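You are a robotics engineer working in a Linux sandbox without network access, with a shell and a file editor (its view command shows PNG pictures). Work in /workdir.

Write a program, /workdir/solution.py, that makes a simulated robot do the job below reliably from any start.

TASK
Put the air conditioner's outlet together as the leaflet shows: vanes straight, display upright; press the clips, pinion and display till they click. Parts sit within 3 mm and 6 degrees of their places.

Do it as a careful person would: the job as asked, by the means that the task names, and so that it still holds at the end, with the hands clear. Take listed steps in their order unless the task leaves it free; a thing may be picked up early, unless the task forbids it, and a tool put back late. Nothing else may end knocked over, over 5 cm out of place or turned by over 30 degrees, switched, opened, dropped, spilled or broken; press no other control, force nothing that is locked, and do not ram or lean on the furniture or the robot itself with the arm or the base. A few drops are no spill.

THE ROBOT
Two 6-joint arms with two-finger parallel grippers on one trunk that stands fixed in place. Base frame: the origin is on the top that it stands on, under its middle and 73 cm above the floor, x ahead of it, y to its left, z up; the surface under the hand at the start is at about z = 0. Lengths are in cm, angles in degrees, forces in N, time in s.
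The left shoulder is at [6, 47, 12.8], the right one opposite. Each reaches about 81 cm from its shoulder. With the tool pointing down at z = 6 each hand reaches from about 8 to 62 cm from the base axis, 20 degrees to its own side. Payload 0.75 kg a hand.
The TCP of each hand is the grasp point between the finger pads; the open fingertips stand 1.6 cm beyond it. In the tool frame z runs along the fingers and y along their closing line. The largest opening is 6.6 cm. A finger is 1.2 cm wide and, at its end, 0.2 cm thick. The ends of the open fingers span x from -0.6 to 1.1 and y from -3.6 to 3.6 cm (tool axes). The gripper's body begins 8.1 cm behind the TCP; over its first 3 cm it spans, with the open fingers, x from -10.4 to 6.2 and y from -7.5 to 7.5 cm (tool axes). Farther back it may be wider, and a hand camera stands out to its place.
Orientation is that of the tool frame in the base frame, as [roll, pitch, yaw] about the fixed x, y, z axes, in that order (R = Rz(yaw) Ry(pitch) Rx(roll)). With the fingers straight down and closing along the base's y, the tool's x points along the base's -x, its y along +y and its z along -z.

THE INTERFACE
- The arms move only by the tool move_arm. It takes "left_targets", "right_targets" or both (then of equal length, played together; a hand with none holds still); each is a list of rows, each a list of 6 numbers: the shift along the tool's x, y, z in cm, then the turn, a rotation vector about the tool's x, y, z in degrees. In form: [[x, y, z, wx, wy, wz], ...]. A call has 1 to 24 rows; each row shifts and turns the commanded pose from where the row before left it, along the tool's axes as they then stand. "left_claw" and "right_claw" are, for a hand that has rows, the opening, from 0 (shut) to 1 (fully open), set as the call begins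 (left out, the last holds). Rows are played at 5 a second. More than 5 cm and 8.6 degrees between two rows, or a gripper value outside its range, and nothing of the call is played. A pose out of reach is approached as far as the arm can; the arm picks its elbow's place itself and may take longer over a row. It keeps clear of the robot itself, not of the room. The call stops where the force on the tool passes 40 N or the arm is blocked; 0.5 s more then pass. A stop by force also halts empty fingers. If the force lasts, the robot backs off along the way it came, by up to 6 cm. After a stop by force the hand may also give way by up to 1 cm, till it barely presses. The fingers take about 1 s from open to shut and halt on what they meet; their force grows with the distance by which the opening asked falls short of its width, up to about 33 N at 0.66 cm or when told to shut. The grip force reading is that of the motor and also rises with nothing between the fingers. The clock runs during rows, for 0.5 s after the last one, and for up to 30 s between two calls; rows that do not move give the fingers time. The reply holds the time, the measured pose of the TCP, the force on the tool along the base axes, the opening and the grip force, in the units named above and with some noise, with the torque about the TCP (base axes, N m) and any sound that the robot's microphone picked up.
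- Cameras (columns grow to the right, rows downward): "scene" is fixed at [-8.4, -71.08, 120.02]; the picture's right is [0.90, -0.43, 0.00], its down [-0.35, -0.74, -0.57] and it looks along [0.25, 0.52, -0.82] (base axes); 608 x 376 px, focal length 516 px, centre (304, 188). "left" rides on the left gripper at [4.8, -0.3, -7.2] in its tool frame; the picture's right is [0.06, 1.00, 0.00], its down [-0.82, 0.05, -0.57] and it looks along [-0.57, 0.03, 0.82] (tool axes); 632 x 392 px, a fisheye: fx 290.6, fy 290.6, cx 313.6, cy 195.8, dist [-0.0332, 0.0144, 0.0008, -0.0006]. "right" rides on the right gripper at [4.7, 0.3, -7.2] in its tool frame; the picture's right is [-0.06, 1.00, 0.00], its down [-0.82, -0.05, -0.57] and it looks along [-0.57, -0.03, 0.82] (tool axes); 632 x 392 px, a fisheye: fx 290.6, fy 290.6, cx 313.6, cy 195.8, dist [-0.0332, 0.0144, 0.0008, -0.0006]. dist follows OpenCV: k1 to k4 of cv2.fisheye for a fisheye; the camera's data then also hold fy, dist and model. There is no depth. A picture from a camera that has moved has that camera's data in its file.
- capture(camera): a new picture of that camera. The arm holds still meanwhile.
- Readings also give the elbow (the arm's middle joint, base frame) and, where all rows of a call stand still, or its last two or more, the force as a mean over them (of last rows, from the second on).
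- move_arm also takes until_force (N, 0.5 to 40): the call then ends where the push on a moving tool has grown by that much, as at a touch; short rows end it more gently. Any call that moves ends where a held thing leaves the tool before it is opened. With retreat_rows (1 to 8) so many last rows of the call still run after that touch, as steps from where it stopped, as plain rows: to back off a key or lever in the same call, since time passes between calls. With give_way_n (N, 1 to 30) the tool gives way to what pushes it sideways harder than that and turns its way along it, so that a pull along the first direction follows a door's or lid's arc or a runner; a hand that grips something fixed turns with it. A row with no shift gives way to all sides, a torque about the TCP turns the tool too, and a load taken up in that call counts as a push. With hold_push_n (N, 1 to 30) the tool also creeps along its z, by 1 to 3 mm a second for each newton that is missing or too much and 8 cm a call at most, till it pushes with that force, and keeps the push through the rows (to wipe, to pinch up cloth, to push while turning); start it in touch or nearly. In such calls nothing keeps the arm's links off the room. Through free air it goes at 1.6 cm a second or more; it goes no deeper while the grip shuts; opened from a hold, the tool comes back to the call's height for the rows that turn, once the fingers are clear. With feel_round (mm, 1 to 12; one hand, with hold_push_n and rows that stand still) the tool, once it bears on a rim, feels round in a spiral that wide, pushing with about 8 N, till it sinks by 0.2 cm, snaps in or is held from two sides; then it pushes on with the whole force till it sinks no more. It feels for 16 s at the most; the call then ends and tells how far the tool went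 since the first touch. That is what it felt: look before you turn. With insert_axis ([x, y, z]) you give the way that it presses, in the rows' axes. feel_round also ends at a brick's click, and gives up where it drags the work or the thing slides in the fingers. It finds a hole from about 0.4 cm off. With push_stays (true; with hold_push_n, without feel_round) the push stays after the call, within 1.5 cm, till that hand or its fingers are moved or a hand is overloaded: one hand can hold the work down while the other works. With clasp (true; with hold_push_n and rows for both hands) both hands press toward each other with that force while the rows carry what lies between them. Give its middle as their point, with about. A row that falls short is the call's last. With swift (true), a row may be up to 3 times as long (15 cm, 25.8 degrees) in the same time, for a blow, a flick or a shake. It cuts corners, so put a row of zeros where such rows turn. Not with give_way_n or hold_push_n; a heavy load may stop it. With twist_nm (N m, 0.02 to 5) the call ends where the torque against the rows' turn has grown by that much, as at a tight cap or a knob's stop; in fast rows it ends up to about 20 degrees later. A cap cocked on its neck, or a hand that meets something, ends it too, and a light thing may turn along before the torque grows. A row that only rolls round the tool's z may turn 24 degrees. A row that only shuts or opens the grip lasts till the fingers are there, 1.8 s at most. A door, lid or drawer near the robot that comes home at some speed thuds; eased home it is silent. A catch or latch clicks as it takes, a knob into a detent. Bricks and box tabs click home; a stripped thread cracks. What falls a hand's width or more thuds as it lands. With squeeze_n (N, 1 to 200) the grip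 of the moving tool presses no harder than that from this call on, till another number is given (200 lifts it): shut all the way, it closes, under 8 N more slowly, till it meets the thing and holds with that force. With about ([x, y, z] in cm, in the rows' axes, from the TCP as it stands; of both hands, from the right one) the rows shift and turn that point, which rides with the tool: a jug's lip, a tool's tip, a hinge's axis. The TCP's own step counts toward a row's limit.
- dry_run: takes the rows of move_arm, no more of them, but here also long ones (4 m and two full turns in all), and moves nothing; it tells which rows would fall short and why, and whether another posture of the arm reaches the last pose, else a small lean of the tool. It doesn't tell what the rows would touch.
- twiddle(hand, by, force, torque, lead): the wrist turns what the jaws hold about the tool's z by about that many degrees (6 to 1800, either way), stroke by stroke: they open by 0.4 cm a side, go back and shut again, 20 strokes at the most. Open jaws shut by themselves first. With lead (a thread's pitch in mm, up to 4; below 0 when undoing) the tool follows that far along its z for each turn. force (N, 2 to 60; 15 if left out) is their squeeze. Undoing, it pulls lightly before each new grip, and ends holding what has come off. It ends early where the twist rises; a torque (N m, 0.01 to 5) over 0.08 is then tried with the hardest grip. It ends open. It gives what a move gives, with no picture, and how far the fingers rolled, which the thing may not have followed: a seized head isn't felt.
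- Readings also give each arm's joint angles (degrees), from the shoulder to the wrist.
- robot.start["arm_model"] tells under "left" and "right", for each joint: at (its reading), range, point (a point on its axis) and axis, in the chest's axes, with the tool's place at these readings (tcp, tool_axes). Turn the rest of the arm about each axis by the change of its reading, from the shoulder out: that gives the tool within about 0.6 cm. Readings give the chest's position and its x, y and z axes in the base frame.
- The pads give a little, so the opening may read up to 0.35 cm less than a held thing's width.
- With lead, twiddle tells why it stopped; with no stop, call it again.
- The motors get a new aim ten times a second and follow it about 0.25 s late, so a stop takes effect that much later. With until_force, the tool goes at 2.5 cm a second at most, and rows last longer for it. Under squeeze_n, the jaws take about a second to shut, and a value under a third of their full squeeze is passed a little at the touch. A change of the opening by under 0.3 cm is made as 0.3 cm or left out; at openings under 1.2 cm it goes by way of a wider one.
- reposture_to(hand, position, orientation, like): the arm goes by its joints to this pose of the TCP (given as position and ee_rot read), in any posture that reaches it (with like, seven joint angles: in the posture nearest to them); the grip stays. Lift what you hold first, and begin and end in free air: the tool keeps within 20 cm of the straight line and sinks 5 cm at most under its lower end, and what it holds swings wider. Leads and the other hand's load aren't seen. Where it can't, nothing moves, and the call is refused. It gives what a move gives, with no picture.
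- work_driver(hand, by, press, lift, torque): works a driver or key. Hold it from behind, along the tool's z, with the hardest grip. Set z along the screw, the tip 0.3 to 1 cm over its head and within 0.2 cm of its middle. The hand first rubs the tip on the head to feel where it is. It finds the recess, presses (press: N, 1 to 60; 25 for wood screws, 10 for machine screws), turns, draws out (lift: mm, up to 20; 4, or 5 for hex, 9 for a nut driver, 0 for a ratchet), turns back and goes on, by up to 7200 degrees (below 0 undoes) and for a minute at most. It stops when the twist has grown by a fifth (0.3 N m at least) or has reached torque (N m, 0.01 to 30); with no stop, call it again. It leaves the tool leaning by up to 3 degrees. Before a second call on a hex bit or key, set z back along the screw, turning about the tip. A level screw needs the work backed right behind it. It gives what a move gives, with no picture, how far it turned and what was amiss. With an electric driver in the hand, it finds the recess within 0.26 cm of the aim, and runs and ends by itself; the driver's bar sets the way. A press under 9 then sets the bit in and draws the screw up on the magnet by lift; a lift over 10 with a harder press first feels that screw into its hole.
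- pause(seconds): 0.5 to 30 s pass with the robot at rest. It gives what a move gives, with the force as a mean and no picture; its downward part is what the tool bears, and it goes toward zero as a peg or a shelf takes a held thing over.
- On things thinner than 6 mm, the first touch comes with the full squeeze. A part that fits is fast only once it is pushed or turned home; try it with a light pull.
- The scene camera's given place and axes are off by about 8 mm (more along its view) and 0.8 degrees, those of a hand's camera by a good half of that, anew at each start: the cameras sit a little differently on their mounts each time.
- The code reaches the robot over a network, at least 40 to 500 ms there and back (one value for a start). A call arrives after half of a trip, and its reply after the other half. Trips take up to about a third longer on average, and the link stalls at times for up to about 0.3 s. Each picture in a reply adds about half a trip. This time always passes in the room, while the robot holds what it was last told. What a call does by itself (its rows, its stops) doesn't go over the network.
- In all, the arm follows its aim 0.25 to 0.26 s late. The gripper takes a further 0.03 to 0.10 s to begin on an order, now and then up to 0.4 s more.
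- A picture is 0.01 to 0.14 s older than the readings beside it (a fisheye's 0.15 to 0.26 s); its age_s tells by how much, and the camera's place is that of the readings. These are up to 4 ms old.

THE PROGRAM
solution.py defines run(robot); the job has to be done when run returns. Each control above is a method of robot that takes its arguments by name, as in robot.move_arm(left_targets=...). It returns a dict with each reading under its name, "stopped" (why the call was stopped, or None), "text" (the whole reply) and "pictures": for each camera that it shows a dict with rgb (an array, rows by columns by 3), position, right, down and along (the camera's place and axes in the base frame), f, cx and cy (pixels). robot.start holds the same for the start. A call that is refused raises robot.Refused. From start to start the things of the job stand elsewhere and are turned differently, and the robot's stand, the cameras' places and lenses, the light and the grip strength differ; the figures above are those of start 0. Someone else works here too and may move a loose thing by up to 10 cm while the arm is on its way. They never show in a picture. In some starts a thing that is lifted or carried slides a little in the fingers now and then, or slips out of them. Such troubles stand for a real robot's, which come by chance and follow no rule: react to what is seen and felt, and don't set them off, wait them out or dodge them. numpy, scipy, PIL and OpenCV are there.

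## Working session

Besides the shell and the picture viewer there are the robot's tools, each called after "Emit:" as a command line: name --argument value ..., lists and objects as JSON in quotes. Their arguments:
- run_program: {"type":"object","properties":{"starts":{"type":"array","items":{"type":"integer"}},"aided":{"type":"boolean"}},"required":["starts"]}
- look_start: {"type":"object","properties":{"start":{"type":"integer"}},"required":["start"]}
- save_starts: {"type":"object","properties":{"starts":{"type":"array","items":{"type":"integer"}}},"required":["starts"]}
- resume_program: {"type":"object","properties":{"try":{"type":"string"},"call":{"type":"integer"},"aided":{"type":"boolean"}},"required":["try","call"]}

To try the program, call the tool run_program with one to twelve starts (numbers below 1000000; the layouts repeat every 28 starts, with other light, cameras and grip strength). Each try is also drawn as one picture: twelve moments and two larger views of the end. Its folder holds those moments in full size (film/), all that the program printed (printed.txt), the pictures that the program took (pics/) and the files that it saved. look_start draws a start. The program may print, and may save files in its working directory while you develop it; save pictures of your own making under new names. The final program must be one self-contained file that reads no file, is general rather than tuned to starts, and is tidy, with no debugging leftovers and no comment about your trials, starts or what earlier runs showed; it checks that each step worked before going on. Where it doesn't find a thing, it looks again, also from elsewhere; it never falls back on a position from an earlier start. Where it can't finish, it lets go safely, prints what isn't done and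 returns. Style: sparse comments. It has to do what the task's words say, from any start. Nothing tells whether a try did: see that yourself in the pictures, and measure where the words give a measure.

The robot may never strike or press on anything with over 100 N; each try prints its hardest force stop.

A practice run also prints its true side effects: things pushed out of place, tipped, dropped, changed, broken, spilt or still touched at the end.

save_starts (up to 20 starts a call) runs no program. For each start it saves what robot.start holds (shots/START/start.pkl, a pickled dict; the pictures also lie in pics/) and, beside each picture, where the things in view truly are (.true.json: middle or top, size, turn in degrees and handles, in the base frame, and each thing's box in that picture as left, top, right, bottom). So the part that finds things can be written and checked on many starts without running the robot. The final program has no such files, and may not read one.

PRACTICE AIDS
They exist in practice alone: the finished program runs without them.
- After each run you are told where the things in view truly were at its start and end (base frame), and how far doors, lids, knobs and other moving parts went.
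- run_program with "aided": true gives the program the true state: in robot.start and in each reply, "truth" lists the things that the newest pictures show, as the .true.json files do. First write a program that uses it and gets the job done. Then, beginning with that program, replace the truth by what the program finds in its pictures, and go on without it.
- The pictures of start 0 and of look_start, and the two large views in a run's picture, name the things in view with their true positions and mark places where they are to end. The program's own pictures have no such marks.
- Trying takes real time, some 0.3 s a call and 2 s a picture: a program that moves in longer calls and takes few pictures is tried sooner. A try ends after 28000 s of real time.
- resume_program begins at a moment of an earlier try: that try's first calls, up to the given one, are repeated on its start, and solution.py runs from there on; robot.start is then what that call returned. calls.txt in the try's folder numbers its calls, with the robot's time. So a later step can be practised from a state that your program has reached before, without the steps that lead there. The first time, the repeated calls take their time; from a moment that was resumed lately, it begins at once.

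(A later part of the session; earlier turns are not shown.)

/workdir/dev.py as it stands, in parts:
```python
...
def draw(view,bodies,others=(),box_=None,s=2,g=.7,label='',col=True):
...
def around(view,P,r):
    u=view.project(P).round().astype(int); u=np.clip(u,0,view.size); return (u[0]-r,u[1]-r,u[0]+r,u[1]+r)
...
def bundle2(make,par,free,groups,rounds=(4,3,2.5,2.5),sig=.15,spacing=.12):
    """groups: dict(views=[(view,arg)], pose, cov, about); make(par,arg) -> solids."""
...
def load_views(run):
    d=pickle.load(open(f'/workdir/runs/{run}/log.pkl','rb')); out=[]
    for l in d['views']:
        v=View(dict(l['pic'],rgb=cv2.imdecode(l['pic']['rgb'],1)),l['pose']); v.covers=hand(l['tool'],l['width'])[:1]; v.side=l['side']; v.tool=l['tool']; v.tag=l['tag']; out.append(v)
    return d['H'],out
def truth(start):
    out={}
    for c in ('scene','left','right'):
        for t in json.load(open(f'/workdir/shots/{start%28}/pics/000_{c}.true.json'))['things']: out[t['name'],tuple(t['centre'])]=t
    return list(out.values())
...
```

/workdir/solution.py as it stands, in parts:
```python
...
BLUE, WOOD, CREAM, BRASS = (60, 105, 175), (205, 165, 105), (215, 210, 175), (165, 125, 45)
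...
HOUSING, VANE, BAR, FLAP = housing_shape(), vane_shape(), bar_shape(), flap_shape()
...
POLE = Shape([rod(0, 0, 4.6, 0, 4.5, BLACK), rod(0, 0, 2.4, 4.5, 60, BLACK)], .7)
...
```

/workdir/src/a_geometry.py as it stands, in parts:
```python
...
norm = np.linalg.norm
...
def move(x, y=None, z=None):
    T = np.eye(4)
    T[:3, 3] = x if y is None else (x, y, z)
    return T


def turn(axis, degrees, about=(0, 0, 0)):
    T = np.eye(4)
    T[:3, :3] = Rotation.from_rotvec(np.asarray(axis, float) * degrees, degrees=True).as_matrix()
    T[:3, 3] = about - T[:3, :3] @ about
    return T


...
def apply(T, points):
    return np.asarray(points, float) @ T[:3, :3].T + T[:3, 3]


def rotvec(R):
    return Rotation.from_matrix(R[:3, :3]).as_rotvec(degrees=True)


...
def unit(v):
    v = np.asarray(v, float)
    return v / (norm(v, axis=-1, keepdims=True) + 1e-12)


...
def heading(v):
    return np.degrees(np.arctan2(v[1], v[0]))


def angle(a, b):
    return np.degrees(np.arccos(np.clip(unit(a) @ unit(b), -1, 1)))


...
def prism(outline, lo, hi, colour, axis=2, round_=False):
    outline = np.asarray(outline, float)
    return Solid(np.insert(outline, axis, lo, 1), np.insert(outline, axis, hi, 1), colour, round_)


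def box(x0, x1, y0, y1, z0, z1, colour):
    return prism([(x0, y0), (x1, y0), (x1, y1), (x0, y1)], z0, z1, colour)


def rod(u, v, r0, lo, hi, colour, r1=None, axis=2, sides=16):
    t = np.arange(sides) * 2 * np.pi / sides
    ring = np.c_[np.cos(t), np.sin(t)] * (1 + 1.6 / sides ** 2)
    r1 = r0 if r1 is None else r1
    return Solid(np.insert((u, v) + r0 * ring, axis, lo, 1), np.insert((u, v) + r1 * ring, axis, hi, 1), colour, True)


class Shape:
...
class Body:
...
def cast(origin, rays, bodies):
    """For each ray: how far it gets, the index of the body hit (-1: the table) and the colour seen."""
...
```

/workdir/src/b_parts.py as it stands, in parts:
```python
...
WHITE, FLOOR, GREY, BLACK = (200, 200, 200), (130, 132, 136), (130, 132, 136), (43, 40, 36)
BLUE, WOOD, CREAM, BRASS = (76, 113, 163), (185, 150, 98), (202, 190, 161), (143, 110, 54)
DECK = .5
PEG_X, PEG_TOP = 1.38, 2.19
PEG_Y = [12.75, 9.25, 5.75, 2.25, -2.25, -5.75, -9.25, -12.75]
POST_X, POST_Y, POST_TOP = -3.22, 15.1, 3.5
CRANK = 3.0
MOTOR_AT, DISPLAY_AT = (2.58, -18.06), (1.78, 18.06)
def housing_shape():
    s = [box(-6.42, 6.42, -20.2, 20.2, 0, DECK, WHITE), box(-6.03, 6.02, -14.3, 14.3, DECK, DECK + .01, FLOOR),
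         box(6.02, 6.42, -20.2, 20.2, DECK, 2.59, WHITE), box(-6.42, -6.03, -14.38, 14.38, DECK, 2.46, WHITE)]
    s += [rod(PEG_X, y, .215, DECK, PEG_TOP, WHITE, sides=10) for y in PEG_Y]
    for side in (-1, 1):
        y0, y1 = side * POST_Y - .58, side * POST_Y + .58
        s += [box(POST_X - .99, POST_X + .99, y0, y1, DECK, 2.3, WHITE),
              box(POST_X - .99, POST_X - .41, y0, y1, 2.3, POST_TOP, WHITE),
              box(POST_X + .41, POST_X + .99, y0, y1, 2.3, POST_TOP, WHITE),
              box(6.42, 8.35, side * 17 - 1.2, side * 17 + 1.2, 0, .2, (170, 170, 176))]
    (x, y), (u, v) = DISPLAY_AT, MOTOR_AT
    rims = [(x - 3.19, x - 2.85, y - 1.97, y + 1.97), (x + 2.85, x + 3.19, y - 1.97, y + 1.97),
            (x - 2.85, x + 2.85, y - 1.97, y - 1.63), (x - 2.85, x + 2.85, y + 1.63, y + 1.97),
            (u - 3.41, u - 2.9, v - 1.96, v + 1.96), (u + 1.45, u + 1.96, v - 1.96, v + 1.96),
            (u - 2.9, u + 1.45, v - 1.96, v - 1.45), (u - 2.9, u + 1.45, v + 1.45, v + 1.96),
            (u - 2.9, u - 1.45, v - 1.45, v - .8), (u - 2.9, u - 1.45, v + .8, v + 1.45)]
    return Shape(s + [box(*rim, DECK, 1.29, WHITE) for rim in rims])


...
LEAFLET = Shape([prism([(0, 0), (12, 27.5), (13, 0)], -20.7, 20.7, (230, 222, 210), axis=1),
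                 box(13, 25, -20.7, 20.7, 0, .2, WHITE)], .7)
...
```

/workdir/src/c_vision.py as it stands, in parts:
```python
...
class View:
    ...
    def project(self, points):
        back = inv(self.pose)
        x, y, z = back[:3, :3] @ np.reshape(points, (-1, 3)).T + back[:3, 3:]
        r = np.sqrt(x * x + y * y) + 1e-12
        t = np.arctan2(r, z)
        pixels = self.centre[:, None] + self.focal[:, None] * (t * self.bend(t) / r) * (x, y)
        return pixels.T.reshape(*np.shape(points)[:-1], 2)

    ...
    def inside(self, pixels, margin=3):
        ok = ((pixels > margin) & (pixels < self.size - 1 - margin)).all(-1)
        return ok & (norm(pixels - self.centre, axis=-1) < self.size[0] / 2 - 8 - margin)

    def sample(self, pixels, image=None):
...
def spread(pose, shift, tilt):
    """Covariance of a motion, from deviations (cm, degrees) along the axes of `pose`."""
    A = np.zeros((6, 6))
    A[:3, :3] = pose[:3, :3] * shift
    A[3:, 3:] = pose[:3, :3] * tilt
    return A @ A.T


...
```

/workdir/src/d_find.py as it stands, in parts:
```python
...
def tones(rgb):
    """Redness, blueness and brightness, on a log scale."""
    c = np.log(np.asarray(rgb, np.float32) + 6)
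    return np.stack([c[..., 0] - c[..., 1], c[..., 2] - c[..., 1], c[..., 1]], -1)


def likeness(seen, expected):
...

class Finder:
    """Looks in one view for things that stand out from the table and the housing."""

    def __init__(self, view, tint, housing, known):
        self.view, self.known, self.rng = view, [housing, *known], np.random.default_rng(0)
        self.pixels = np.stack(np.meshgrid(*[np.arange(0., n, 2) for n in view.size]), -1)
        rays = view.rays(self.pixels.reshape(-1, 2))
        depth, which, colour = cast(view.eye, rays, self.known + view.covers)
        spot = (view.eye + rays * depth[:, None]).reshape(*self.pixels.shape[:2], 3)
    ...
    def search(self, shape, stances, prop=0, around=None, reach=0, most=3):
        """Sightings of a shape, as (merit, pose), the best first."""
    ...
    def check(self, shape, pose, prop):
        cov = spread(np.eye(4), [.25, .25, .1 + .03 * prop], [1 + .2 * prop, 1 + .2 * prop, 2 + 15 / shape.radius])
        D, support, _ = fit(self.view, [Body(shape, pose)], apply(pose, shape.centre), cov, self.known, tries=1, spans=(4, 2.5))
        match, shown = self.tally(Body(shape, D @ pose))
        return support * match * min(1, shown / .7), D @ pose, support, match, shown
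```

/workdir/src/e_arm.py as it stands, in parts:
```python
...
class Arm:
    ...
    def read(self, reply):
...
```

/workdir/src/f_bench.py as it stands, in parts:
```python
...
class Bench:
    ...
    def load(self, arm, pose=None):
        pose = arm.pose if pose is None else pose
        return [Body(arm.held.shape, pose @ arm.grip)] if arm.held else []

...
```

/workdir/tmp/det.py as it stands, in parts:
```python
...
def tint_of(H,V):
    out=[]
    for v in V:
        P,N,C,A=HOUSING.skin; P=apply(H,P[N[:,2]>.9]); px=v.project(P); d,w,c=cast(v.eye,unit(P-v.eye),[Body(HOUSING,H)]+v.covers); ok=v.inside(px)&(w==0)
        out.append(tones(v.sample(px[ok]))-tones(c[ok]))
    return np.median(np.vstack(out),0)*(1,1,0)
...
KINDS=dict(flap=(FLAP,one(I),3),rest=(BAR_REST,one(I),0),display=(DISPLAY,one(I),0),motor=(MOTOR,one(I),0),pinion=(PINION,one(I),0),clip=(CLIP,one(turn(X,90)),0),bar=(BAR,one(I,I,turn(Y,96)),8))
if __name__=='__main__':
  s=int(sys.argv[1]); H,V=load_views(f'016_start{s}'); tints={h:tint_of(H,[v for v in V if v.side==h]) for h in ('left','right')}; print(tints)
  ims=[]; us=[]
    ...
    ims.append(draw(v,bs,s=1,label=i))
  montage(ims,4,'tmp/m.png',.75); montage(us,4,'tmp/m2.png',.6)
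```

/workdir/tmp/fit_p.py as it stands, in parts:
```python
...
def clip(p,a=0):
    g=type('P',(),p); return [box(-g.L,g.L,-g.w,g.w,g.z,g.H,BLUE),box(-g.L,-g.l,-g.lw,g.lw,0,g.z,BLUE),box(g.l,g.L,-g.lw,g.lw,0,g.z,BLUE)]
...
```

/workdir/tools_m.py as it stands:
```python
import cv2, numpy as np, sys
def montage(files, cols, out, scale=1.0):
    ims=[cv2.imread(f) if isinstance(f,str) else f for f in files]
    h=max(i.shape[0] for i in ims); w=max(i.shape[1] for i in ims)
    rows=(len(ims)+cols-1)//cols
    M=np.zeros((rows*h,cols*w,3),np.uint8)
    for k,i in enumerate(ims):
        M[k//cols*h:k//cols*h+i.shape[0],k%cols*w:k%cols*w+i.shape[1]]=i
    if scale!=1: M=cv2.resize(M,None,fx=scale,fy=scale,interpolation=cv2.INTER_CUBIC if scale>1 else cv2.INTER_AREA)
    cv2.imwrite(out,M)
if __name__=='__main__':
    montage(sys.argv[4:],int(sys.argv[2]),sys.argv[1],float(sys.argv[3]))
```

View /workdir/tmp/m.png

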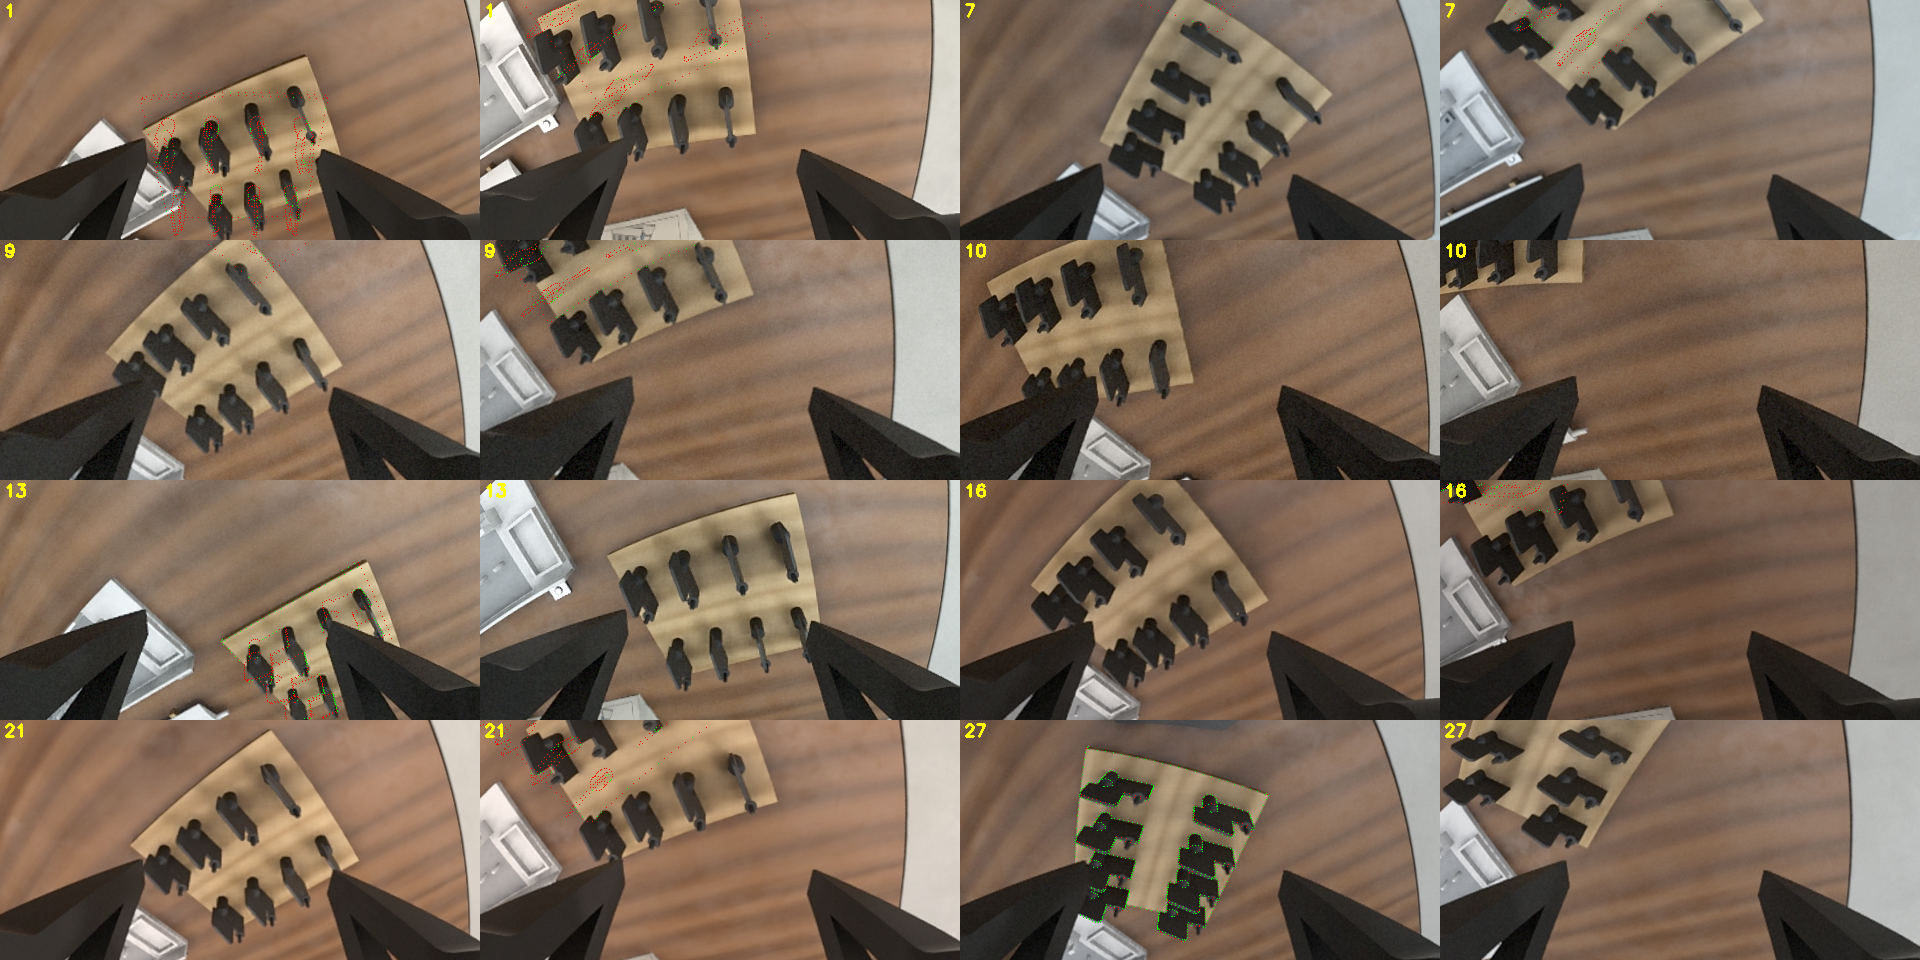

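```bash
cd /workdir && export OMP_NUM_THREADS=1 OPENBLAS_NUM_THREADS=1 && python3 - <<'E'
p='src/d_find.py'; s=open(p).read()
s=s.replace('''class Finder:''','''GRID = np.stack(np.meshgrid(np.arange(-6, 66, .5), np.arange(-57, 54, .5), [0]), -1)[:, :, 0]


def rectangle(field, half, yaws):
    """The pose of the rectangle that best covers the positive part of a field over the table."""
    n = int(norm(half) + 4)
    spots = np.stack(np.meshgrid(*[np.arange(-n, n + .1, .5)] * 2, [0]), -1)[:, :, 0]
    best = []
    for yaw in yaws:
        outside = (abs(spots @ turn(Z, yaw)[:3, :2]) - half).max(-1)
        kernel = np.where(outside < 0, 1, -1.0 * (outside < 2.5))
        score = cv2.filter2D(field.astype(np.float32), -1, kernel, borderType=cv2.BORDER_CONSTANT)
        best.append((score.max(), move(GRID.reshape(-1, 3)[score.argmax()]) @ turn(Z, yaw)))
    return max(best, key=lambda b: b[0])[1]


def overhead(finders, colour, height):
    """Over the table: 1 where the pictures show this colour, -1 where they show the table."""
    total, count = 0, .01
    for finder in finders:
        pixels = finder.view.project(GRID + height * Z)
        seen = finder.view.sample(pixels, finder.maps)
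        weight = finder.view.sample(pixels, finder.weight) * finder.view.inside(pixels)
        total = total + weight * (likeness(seen[..., :3], tones(colour)) * (1 - seen[..., 3]) - seen[..., 3])
        count = count + weight
    return total / count


class Finder:''')
s=s.replace('''(abs(spot[..., 0] - 31) < 39) \\
            & (abs(spot[..., 1]) < 62)''','''\\
            (spot[..., :2] > GRID[0, 0, :2] - 2).all(-1) & (spot[..., :2] < GRID[-1, -1, :2] + 2).all(-1)''')
open(p,'w').write(s)
E
cat > tmp/det2.py <<'E'
exec(open('/workdir/tmp/det.py').read().split("if __name__")[0])
ims=[];fs=[]
for s in (1,7,9,10,13,16,21,27):
  H,V=load_views(f'016_start{s}'); tints={h:tint_of(H,[v for v in V if v.side==h]) for h in ('left','right')}
  Fs=[Finder(v,tints[v.side],Body(HOUSING,H),[Body(POLE,I)]) for v in V]
  f=overhead(Fs,WOOD,.8); T=rectangle(f*(GRID[...,1]>0),(8.15,8.58),range(-90,90,3)); f2=overhead(Fs,(170,162,150),0)
  L=rectangle(np.where(GRID[...,0]>H[0,3]+8,f2,0),(4,20.7),range(-20,21,1))@move(-4,0,0)
  fs+=[np.clip(128+127*g,0,255).astype(np.uint8)[...,None].repeat(3,2) for g in (f,f2)]
  F=min(Fs,key=lambda F:norm(F.view.eye-T[:3,3]))
  r=max([F.check(FULL_TRAY,T@turn(Z,a)@move(-5.37,0,0),0) for a in (0,90,180,270)],key=lambda f:f[0])
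  print(s,np.array([r[0],*r[2:]]),r[1][:3,3],round(heading(r[1][:3,0])),'leaflet',L[:3,3],heading(L[:3,0]))
  ims.append(draw(F.view,[Body(FULL_TRAY,r[1])],s=.75,label=s)); ims.append(draw(V[4],[Body(LEAFLET,L)],s=.75))
montage(ims,4,'tmp/m.png',1); montage(fs,8,'tmp/m2.png',1.5)
E
python3 tmp/det2.py
```

```text
1 [0.66 0.81 0.81 0.84] [24.41 32.63 -0.14] -9 leaflet [32. -8.  0.] 0.0
7 [0.52 0.83 0.85 0.52] [19.65 32.21 -0.17] 23 leaflet [38.   6.5  0. ] 0.0
9 [0.51 0.82 0.83 0.53] [18.33 31.45 -0.15] 4 leaflet [40.5 -4.   0. ] 0.0
10 [0.16 0.8  0.9  0.16] [10.6  29.42 -0.01] -26 leaflet [38. 11.  0.] 0.0
13 [0.63 0.79 0.81 0.99] [31.37 36.54 -0.15] 1 leaflet [35.   0.5  0. ] 0.0
16 [0.41 0.84 0.85 0.41] [14.85 29.25 -0.12] 2 leaflet [ 37.  -10.5   0. ] 0.0
21 [0.63 0.82 0.83 0.65] [21.43 33.09 -0.14] 4 leaflet [42.52  1.58  0.  ] 6.000000000000001
27 [0. 0. 0. 0.] [18.66 25.34  0.  ] 36 leaflet [41.  -7.5  0. ] 0.0
```

View /workdir/tmp/m2.png

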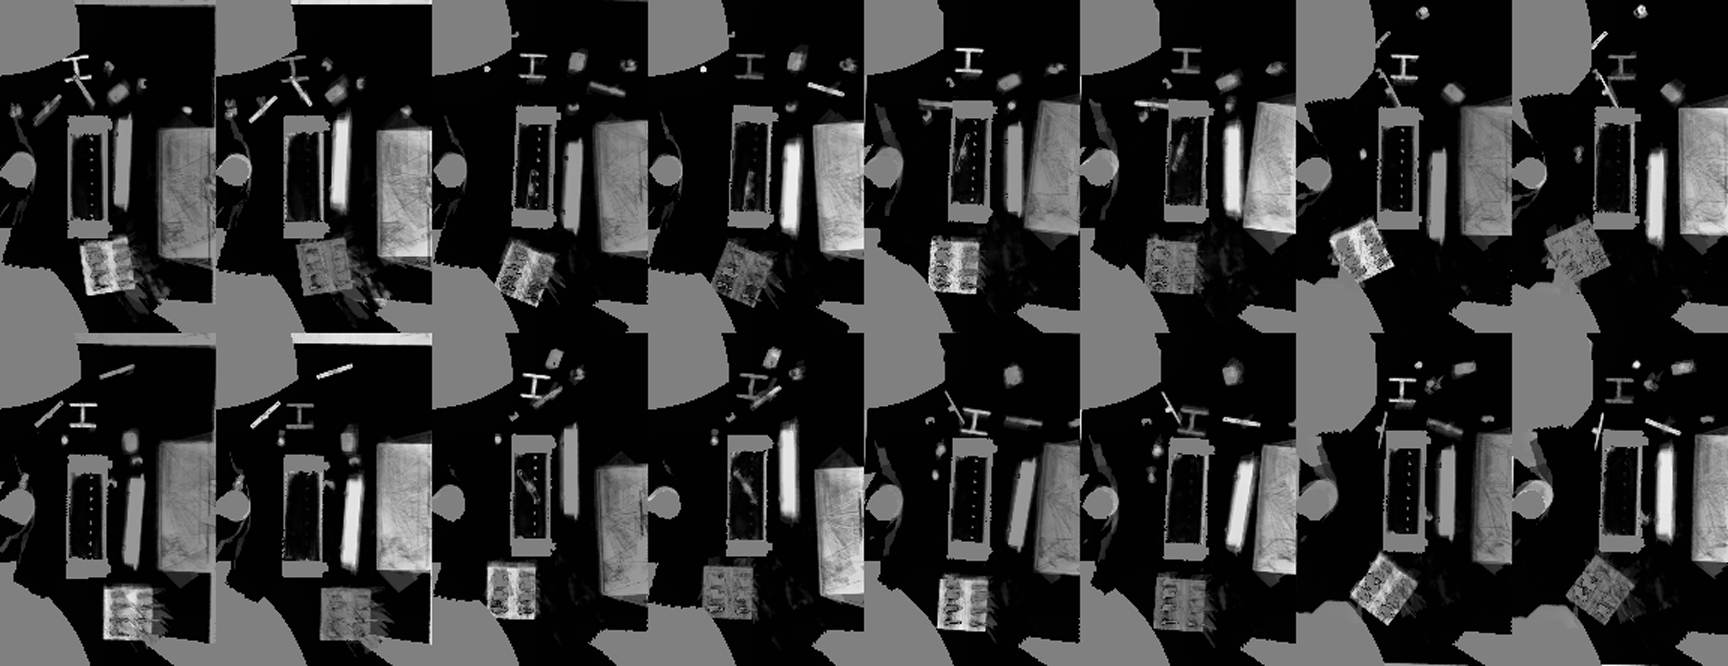

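```bash
cd /workdir && export OMP_NUM_THREADS=1 OPENBLAS_NUM_THREADS=1 && cat > tmp/zb.py <<'E'
exec(open('/workdir/dev.py').read())
ims=[]
for s in (13,21,27,1):
  H,V=load_views(f'016_start{s}')
  for P in ([6.42,-19,0],[-6.42,-19,0],[0,20.2,0]):
    p=apply(H,P); n=apply(H,np.array(P)*[1,abs(P[0])<1,0])-H[:3,3]
    ok=[v for v in V if v.inside(v.project(p),30) and cast(v.eye,unit(p-v.eye)[None],v.covers)[1][0]<0]
    v=max(ok,key=lambda v:unit(v.eye-p)@unit(n)/norm(v.eye-p))
    ims.append(draw(v,[Body(HOUSING,H)],box_=around(v,p,38),s=6,label='%d %.0f'%(s,angle(v.eye-p,Z)),g=.8))
montage(ims,4,'tmp/m.png',1)
E
python3 tmp/zb.py
```

```text
(no output)
```

View /workdir/tmp/m.png

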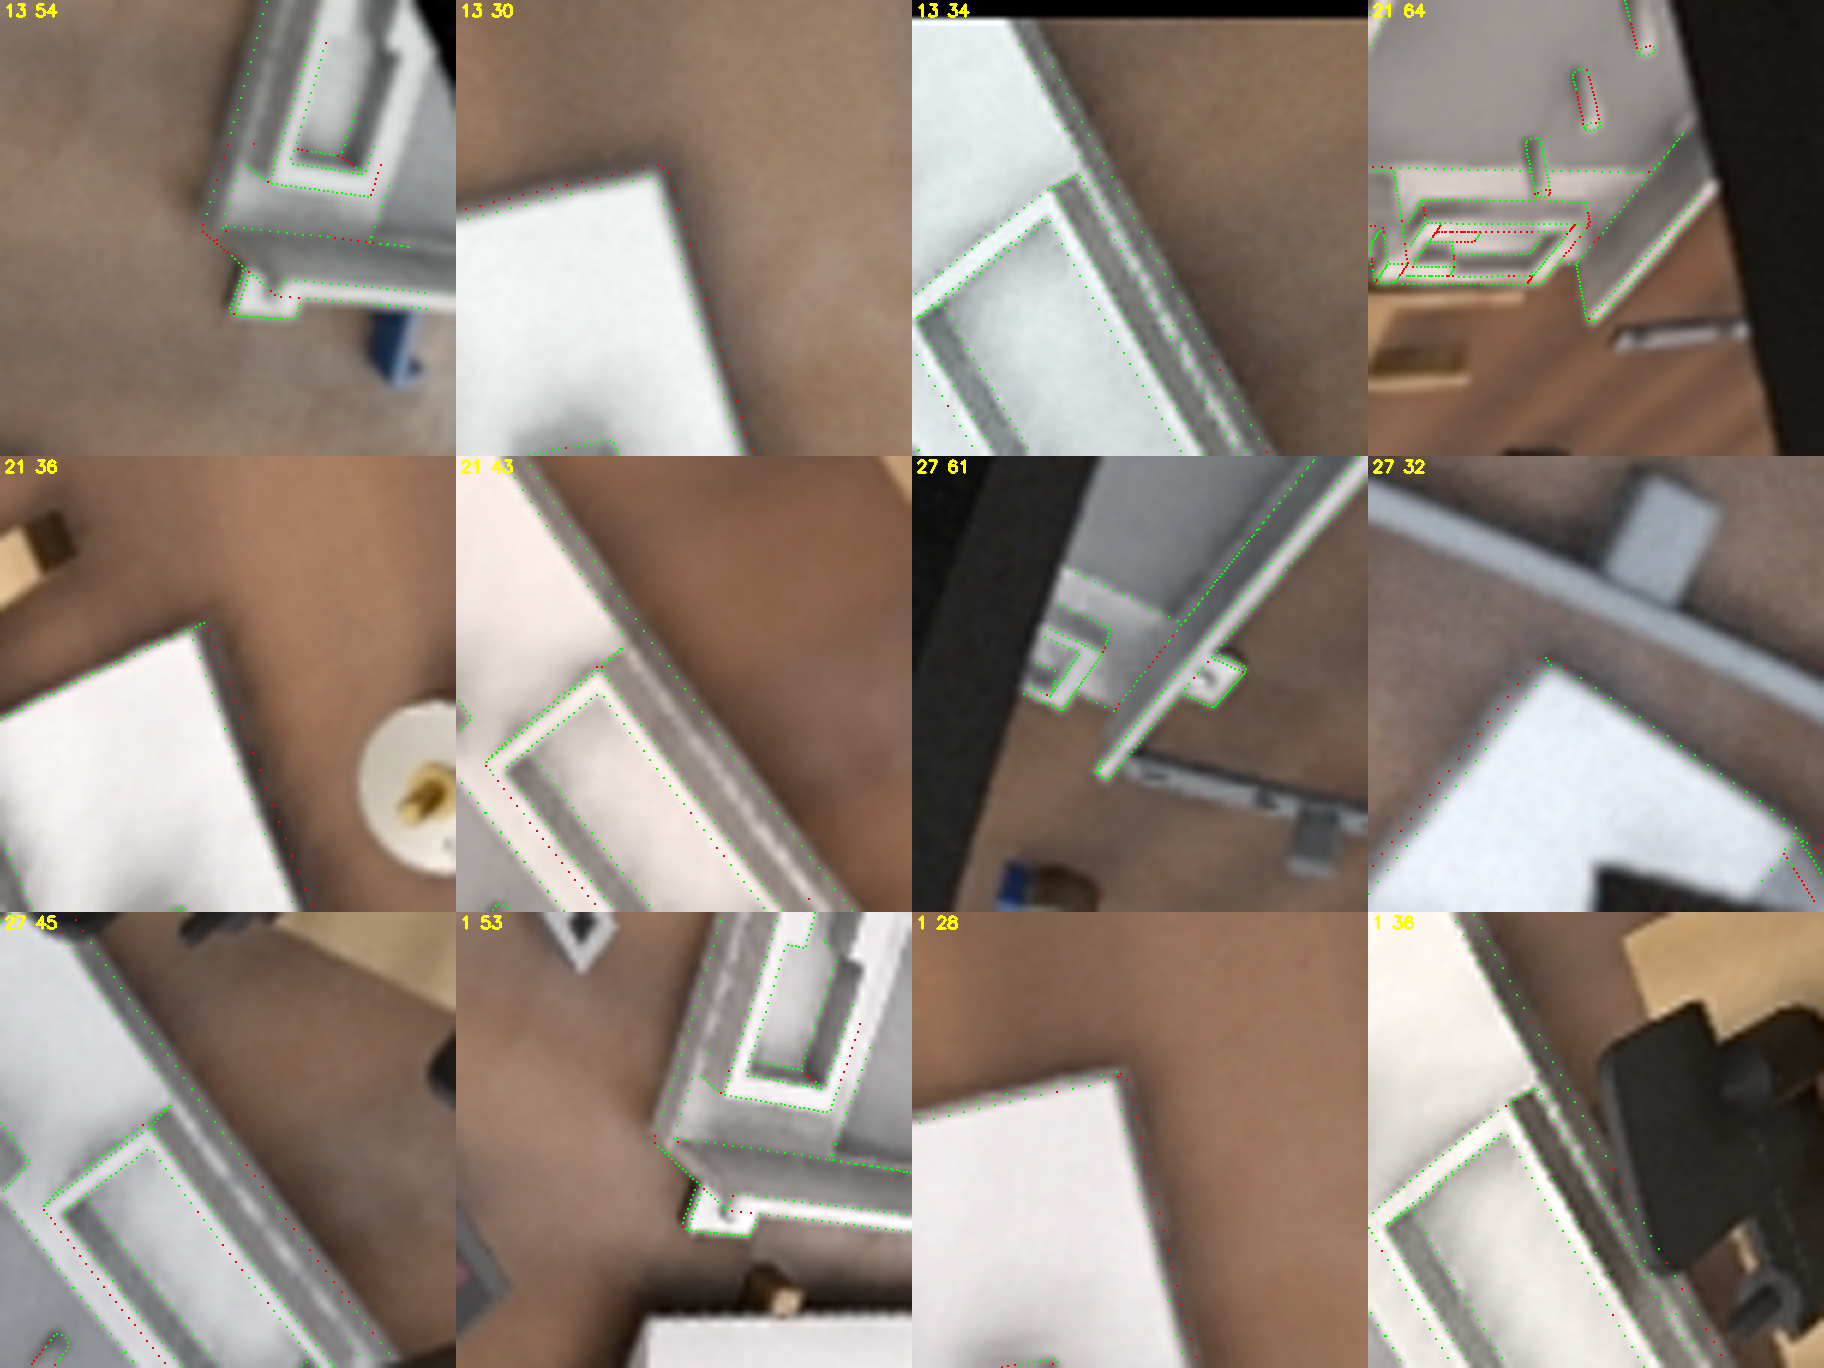

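```bash
cd /workdir && export OMP_NUM_THREADS=1 OPENBLAS_NUM_THREADS=1 && python3 - <<'E'
p='src/b_parts.py'; s=open(p).read()
s=s.replace("DECK = .5","DECK = .8").replace("1.38, 2.19","1.38, 2.49").replace("15.1, 3.5\n","15.1, 3.8\nSLOT, RIM = 2.6, 1.59\n")
s=s.replace("DECK, 2.59,","DECK, 2.89,").replace("DECK, 2.46,","DECK, 2.76,").replace("DECK, 2.3, WHITE","DECK, SLOT, WHITE").replace("y1, 2.3, POST_TOP","y1, SLOT, POST_TOP").replace("0, .2, (170","0, .5, (170").replace("DECK, 1.29,","DECK, RIM,")
open(p,'w').write(s)
s=open('dev.py').read()
s=s.replace("for l in d['views']:\n","for l in d['views']:\n        if run<'017': l['pose']=move(0,0,.3)@l['pose']; l['tool']=move(0,0,.3)@l['tool']\n")
open('dev.py','w').write(s)
E
cat > tmp/cache.py <<'E'
exec(open('/workdir/tmp/det.py').read().split("if __name__")[0])
out={}
for s in map(int,sys.argv[2:]):
  H,V=load_views(f'016_start{s}'); tints={h:tint_of(H,[v for v in V if v.side==h]) for h in ('left','right')}
  Fs=[Finder(v,tints[v.side],Body(HOUSING,H),[Body(POLE,I)]) for v in V]
  f=overhead(Fs,(170,162,150),0); L=rectangle(np.where(GRID[...,0]>H[0,3]+8,np.minimum(f*3+1.5,1),0),(12,20.7),range(-20,21,1))@move(-12,0,0)
  print(s,'leaflet',L[:3,3],heading(L[:3,0]))
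  det=[]
  for i,v in enumerate(V):
    F=Finder(v,tints[v.side],Body(HOUSING,H),[Body(POLE,I),Body(LEAFLET,L)])
    for k,(S,st,prop) in KINDS.items(): det+=[(k,i,f) for f in F.search(S,st,prop) if f[0]>.3]
  out[s]=det
pickle.dump(out,open(sys.argv[1],'wb'))
E
python3 tmp/cache.py tmp/d1.pkl 1 7 9 10 & python3 tmp/cache.py tmp/d2.pkl 13 16 21 27; wait
cat > tmp/eval.py <<'E'
exec(open('/workdir/tmp/det.py').read().split("if __name__")[0])
D={**pickle.load(open('tmp/d1.pkl','rb')),**pickle.load(open('tmp/d2.pkl','rb'))}
names={'flap':'louvre flap','display':'display module','motor':'swing motor','pinion':'drive pinion','clip':'bearing clip','bar':'link bar'}
for s,det in D.items():
    th=truth(s); pairs=[]
    for k in ('flap','display','motor','pinion'):
        d=[f for kk,i,f in det if kk==k]; t=[t for t in th if t['name']==names[k]]
        if d and t: pairs.append((apply(max(d,key=lambda f:f[0])[1],KINDS[k][0].centre),t[0]['centre']))
    a,b=(np.array(x)[:,:2]@[1,1j] for x in zip(*pairs)); r=np.angle(((b-b.mean())*np.conj(a-a.mean())).sum()); o=b.mean()-a.mean()*np.exp(1j*r); W=move(o.real,o.imag,0)@turn(Z,np.degrees(r))
    print(s,'world->true',W[:2,3],'%.1f'%np.degrees(r)); used=set()
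    for t in th:
        k=[k for k in names if names[k]==t['name']]
        if not k: continue
        m=[(j,f) for j,(kk,i,f) in enumerate(det) if kk==k[0] and norm((apply(W@f[1],KINDS[kk][0].centre)-t['centre'])[:2])<2.2]; used|={j for j,f in m}
        m=sorted([f for j,f in m],key=lambda f:-f[0])
        print('   %-8s'%k[0],t['centre'],t['tilt'],np.array([f[0] for f in m][:4]),*([apply(W@m[0][1],KINDS[k[0]][0].centre)-t['centre'],'%.0f'%angle(m[0][1][:3,2],Z)] if m else []))
    print('   false',[(k,round(f[0],2)) for j,(k,i,f) in enumerate(det) if j not in used and k!='rest' and f[0]>.45])
E
python3 tmp/eval.py | sed 's/np.float64//g'
```

```text
13 leaflet [47.   0.5  0. ] 0.0
16 leaflet [50.51  8.92  0.  ] -2.0
21 leaflet [44.68 -1.08  0.  ] 9.999999999999998
27 leaflet [53.5 -2.   0. ] 0.0
1 leaflet [47.5  7.   0. ] 0.0
7 leaflet [50.03  5.34  0.  ] -4.0
9 leaflet [42.   -2.21  0.  ] 1.0
10 leaflet [49.5 -0.5  0. ] 0.0
1 world->true [-0.77  0.96] -0.2
   bar      [8.7, -19.8, 1.2] 0 [0.83 0.65 0.35] [-0.09 -0.05  0.08] 3
   bar      [21.1, -26.0, 1.9] 7 [0.83 0.78 0.75 0.36] [-0.03  0.03 -0.22] 6
   flap     [33.9, -2.4, 1.6] 0 [0.97 0.97 0.97 0.97] [-0.01 -0.03  0.06] 3
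   motor    [-1.8, -19.0, 1.5] 0 [0.82 0.81 0.81 0.49] [-0.12  0.05 -0.07] 0
   clip     [40.9, -28.4, 0.6] 90 [0.77 0.74 0.71 0.6 ] [ 0.07 -0.06 -0.05] 90
   clip     [29.7, -34.2, 0.6] 90 [0.68 0.68 0.59] [-0.15 -0.15 -0.03] 90
   pinion   [55.1, -19.6, 0.9] 0 [0.87 0.79 0.79 0.76] [ 0.19  0.07 -0.07] 0
   display  [32.4, -25.2, 1.1] 0 [0.77 0.72 0.71 0.67] [-0.06 -0.09 -0.04] 0
   false [('flap', (0.5)), ('flap', np.float32(0.51)), ('flap', (0.48)), ('flap', np.float32(0.51)), ('flap', (0.45)), ('flap', (0.54)), ('flap', (0.52)), ('flap', np.float32(0.48)), ('bar', np.float32(0.61)), ('flap', np.float32(0.51)), ('bar', np.float32(0.51)), ('bar', np.float32(0.51)), ('flap', np.float32(0.51)), ('bar', np.float32(0.47))]
7 world->true [-0.51  0.55] -2.5
   bar      [51.4, -29.1, 1.2] 0 [0.81 0.78 0.73 0.69] [ 0.04  0.05 -0.07] 0
   bar      [26.5, 5.3, 2.0] 0 [0.78 0.72 0.63 0.38] [-0.05 -0.18  0.16] 1
   flap     [40.4, 3.5, 1.6] 0 [0.98 0.97 0.96 0.95] [ 0.08 -0.01 -0.27] 1
   motor    [57.3, -37.5, 1.5] 0 [0.73 0.72 0.68] [-0.09  0.08 -0.05] 1
   clip     [18.6, -45.9, 0.6] 90 [0.85] [ 0.01 -0.15 -0.  ] 90
   clip     [39.7, -22.7, 0.6] 90 [0.76 0.58 0.51 0.49] [-0.03 -0.01 -0.02] 90
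   pinion   [10.0, -34.2, 0.9] 0 [0.88] [ 0.02 -0.07 -0.06] 0
   display  [40.3, -37.9, 1.1] 0 [0.75 0.57 0.44] [-0.02  0.   -0.03] 0
   false [('flap', np.float32(0.93)), ('flap', np.float32(0.8)), ('flap', (0.53)), ('bar', np.float32(0.75)), ('bar', np.float32(0.55)), ('bar', np.float32(0.51)), ('bar', np.float32(0.53)), ('bar', np.float32(0.49))]
9 world->true [41.99 19.63] -64.2
   bar      [15.4, -20.7, 1.6] 4 []
   bar      [24.9, -4.9, 2.0] 0 []
   flap     [42.1, -0.4, 1.6] 0 []
   motor    [54.3, -34.5, 1.5] 0 []
   clip     [12.4, -16.5, 0.6] 90 []
   clip     [19.5, -28.0, 0.6] 90 []
   pinion   [40.1, -21.3, 0.9] 0 []
   display  [39.2, -29.2, 1.1] 0 []
   false [('clip', np.float32(0.63)), ('bar', np.float32(0.86)), ('flap', np.float32(0.63)), ('clip', np.float32(0.54)), ('bar', np.float32(0.81)), ('display', np.float32(0.62)), ('motor', np.float32(0.76)), ('clip', (0.85)), ('bar', np.float32(0.76)), ('motor', np.float32(0.78)), ('bar', np.float32(0.46)), ('display', np.float32(0.62)), ('motor', np.float32(0.71)), ('clip', np.float32(0.74)), ('clip', np.float32(0.52)), ('bar', np.float32(0.79)), ('motor', np.float32(0.81)), ('clip', np.float32(0.6)), ('display', np.float32(0.6)), ('bar', np.float32(0.56)), ('clip', np.float32(0.62)), ('bar', np.float32(0.56)), ('bar', np.float32(0.55)), ('clip', np.float32(0.61)), ('flap', np.float32(0.57)), ('bar', np.float32(0.49))]
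10 world->true [-0.59 -0.6 ] -1.0
   bar      [24.0, -27.9, 0.6] 95 []
   bar      [19.7, -43.1, 1.2] 0 [0.6] [-0.42 -0.42  1.08] 18
   flap     [40.5, 6.6, 1.6] 0 [0.98 0.98 0.97 0.97] [-0.    0.1   0.01] 1
   motor    [34.5, -54.1, 1.5] 0 [0.75 0.65] [ 0.01 -0.06 -0.06] 0
   clip     [20.7, -33.6, 0.6] 90 [0.79 0.61] [-0.13  0.04 -0.04] 90
   clip     [12.0, -29.1, 0.6] 90 []
   pinion   [15.5, -6.8, 0.9] 0 [0.85 0.79 0.71 0.66] [-0.05  0.05 -0.08] 0
   display  [45.3, -27.7, 1.1] 0 [0.79 0.69 0.67 0.66] [ 0.05 -0.09 -0.03] 0
   false [('bar', np.float32(0.47)), ('bar', np.float32(0.47)), ('bar', np.float32(0.55))]
13 world->true [-0.57 -0.72] -0.8
   bar      [32.0, -45.6, 1.2] 0 [0.82 0.78 0.62] [-0.15  0.07  0.51] 1
   bar      [9.2, -30.8, 1.2] 0 [0.88] [ 0.01 -0.07  0.17] 2
   flap     [37.9, 4.2, 1.6] 0 [0.98 0.97 0.94 0.93] [ 0.05  0.06 -0.18] 2
   motor    [1.2, -8.6, 1.5] 0 [0.76 0.75] [-0.07 -0.   -0.07] 0
   clip     [38.8, -15.8, 0.6] 90 [0.73 0.62 0.49 0.49] [ 0.06 -0.02 -0.04] 90
   clip     [30.5, -8.1, 0.6] 90 [0.79 0.6  0.51 0.33] [ 0.04 -0.04 -0.03] 90
   pinion   [14.4, -22.5, 0.9] 0 [0.78 0.77 0.74 0.72] [-0.02 -0.01 -0.07] 0
   display  [36.4, -22.2, 1.1] 0 [0.73 0.68 0.68 0.68] [ 0.04 -0.04 -0.05] 0
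   false [('flap', np.float32(0.64)), ('flap', np.float32(0.6)), ('bar', np.float32(0.58)), ('flap', np.float32(0.54)), ('flap', np.float32(0.51)), ('flap', np.float32(0.5)), ('flap', np.float32(0.45)), ('bar', np.float32(0.49)), ('bar', np.float32(0.46)), ('flap', np.float32(0.51)), ('bar', np.float32(0.53)), ('flap', np.float32(0.64)), ('flap', np.float32(0.52))]
16 world->true [0.16 0.63] -0.3
   bar      [26.8, -5.3, 2.0] 0 [0.81 0.41 0.33 0.32] [-0.93 -1.53  0.91] 4
   bar      [32.5, -35.7, 2.3] 16 [0.8  0.73 0.6 ] [-0.07 -0.27  0.09] 15
   flap     [40.3, -10.6, 1.6] 0 [0.98 0.96 0.96 0.95] [ 0.43  0.88 -0.81] 2
   motor    [42.5, -43.0, 1.5] 0 [0.79 0.79 0.79 0.76] [-0.27 -0.25 -0.04] 0
   clip     [18.4, -43.6, 0.6] 90 []
   clip     [21.3, -28.5, 0.6] 90 [0.73 0.62] [-0.22 -0.36 -0.05] 90
   pinion   [15.9, -20.8, 0.9] 0 [0.84 0.84 0.83 0.72] [-0.19 -0.36 -0.09] 0
   display  [34.4, -47.9, 1.1] 0 [0.67 0.65] [ 0.02 -0.27 -0.06] 1
   false [('flap', np.float32(0.9)), ('bar', np.float32(0.55)), ('bar', np.float32(0.82)), ('pinion', np.float32(0.47)), ('flap', (0.46)), ('bar', np.float32(0.49)), ('flap', np.float32(0.47)), ('bar', np.float32(0.5))]
21 world->true [33.93  9.22] -50.7
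   bar      [19.8, -32.0, 0.6] 95 []
   bar      [44.3, -28.9, 1.2] 0 [0.35] [-1.19  1.36  2.46] 11
   flap     [44.4, -1.5, 1.6] 0 []
   motor    [16.6, -18.3, 1.5] 0 []
   clip     [12.7, -27.5, 0.6] 90 []
   clip     [61.5, -29.5, 0.6] 90 []
   pinion   [15.3, -9.6, 0.9] 0 []
   display  [39.4, -44.1, 1.1] 0 []
   false [('flap', (0.47)), ('motor', np.float32(0.83)), ('display', np.float32(0.59)), ('motor', np.float32(0.67)), ('pinion', np.float32(0.58)), ('clip', np.float32(0.75)), ('motor', np.float32(0.68)), ('pinion', np.float32(0.83)), ('bar', np.float32(0.88)), ('motor', np.float32(0.77)), ('pinion', np.float32(0.83)), ('clip', (0.65)), ('bar', np.float32(0.73)), ('display', (0.75)), ('bar', np.float32(0.83)), ('bar', np.float32(0.55)), ('display', np.float32(0.55)), ('bar', np.float32(0.7)), ('bar', np.float32(0.65)), ('bar', np.float32(0.52)), ('pinion', np.float32(0.81)), ('pinion', np.float32(0.95)), ('bar', np.float32(0.49))]
27 world->true [-2.39  3.4 ] -2.1
   bar      [40.6, -24.1, 1.2] 0 [0.87 0.83 0.82 0.8 ] [-0.01 -0.16  0.33] 4
   bar      [18.3, -22.4, 0.6] 95 [0.5] [-0.02 -0.06  0.24] 95
   flap     [41.4, -2.3, 1.6] 0 [0.99 0.98 0.96 0.94] [-0.01  0.05  0.04] 1
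   motor    [35.7, -37.9, 1.5] 0 [0.74 0.69 0.35] [-0.04  0.09 -0.03] 1
   clip     [35.3, 5.7, 0.6] 90 [0.55 0.48] [ 0.13  0.03 -0.02] 90
   clip     [54.5, -27.0, 0.6] 90 [0.52 0.43] [ 0.39 -0.1  -0.1 ] 90
   pinion   [30.3, -44.3, 0.9] 0 [0.81 0.76] [ 0.03 -0.04 -0.07] 0
   display  [45.8, -43.8, 1.1] 0 [0.66 0.66 0.51 0.3 ] [ 0.02 -0.11 -0.01] 1
   false [('flap', (0.59)), ('flap', np.float32(0.52)), ('bar', np.float32(0.48)), ('flap', np.float32(0.55)), ('flap', np.float32(0.53)), ('flap', np.float32(0.63)), ('flap', np.float32(0.55)), ('flap', np.float32(0.5))]
```

```bash
cd /workdir && export OMP_NUM_THREADS=1 OPENBLAS_NUM_THREADS=1 && cat > tmp/fit_r.py <<'E'
exec(open('/workdir/tmp/det.py').read().split("if __name__")[0])
D={**pickle.load(open('tmp/d1.pkl','rb')),**pickle.load(open('tmp/d2.pkl','rb'))}
G=[];GF=[]
for s in (7,13,27,10,1):
    H,V=load_views(f'016_start{s}')
    r=sorted([(f[0],i,f[1]) for k,i,f in D[s] if k=='rest' and f[0]>.7],key=lambda r:-r[0])
    if len(r)>1:
        T=r[0][2]; T=move(*T[:2,3],0)@turn(Z,heading(T[:3,0])); G.append(dict(views=[(V[i],0) for _,i,_ in r],pose=T,cov=spread(I,[.5,.5,.03],[.2,.2,2]),about=T[:3,3]))
    r=sorted([(f[0],i,f[1]) for k,i,f in D[s] if k=='flap' and f[0]>.85],key=lambda r:-r[0])
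    T=r[0][2]; T=move(*T[:2,3],1.45)@turn(Z,heading(T[:3,0])); GF.append(dict(views=[(V[i],0) for _,i,_ in r],pose=T,cov=spread(I,[.5,.5,.3],[.3,2,2]),about=T[:3,3]))
def rest(p,a): return [box(-p['l'],p['l'],-p['b'],-p['a'],0,p['h'],WOOD),box(-p['l'],p['l'],p['a'],p['b'],0,p['h'],WOOD),box(-p['w'],p['w'],-p['a'],p['a'],0,p['g'],WOOD)]
par=bundle2(rest,dict(l=4.6,a=3.1,b=4.1,h=1.1,w=.7,g=.3),list('labhwg'),G,sig=.3)
def flap(p,a):
    return [prism([(p['x0'],p['z0']),(p['x0'],p['z0']+p['t0']),(p['xm'],p['zm']),(p['x1'],p['z1']),(p['x1'],p['z2'])],-p['L'],p['L'],WHITE,axis=1,round_=True),rod(0,0,p['r'],-16,-p['L'],WHITE,axis=1,sides=12),rod(0,0,p['r'],p['L'],16,WHITE,axis=1,sides=12)]+[box(p['b0'],p['b1'],s*p['by']-p['bw'],s*p['by']+p['bw'],-1.45,p['bz'],WOOD) for s in (-1,1)]
pf=dict(x0=-3.75,z0=-.25,t0=.05,xm=-1.2,zm=.6,x1=.75,z1=.1,z2=-.35,L=14.1,r=.3,b0=-4.3,b1=1.2,by=9,bw=.6,bz=-.35)
pf=bundle2(flap,pf,[k for k in pf if k!='t0'],GF,rounds=(9,6,4,3,2.5),sig=.3)
print([ (g['pose'][2,3].round(2),rotvec(turn(Z,-heading(g['pose'][:3,0]))@g['pose'])) for g in GF])
ims=[]
for g in GF[:3]:
    for v,_ in g['views'][:4]:
        for y in (-12,12):
            p=apply(g['pose'],(-1.5,y,0))
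            if v.inside(v.project(p),20) and norm(v.eye-p)<30 and cast(v.eye,unit(p-v.eye)[None],v.covers)[1][0]<0: ims.append(draw(v,[Body(Shape(flap(pf,0)),g['pose'])],box_=around(v,p,55),s=4))
montage(ims[:8],4,'tmp/m.png')
E
python3 tmp/fit_r.py
```

```text
l=4.491(9) a=3.011(5) b=4.004(6) h=1.141(20) w=0.689(6) g=0.449(26)
support [0.91 0.91 0.92 0.89 0.89 0.89 0.89 0.95 0.92 0.94 0.9  0.88 0.96 0.92 0.93 0.91 0.91 0.91]
x0=-3.677(15) z0=-0.197(35) xm=-0.832(62) zm=0.780(28) x1=0.802(18) z1=0.071(24) z2=-0.201(68) L=14.127(6) r=0.259(6) b0=-4.239(18) b1=0.904(52) by=8.999(12) bw=0.492(12) bz=-0.339(40)
support [0.97 0.98 0.98 0.98 0.93 0.95 0.98 0.98 0.98 0.94 0.92 0.96 0.98 0.96 0.96 0.97 0.94 0.94 0.94 0.96 0.96 0.99 0.97 0.96 0.94 0.95 0.96 0.99 0.96 0.97 0.96 0.99 0.98
 0.96 0.94 0.96 0.93 0.95]
[(np.float64(1.47), array([ 0.02, -1.21,  0.  ])), (np.float64(1.43), array([-0.01, -0.17, -0.  ])), (np.float64(1.46), array([ 0.02, -0.7 ,  0.  ])), (np.float64(1.52), array([-0.  , -0.49, -0.  ])), (np.float64(1.45), array([ 0.04,  0.24, -0.  ]))]
```

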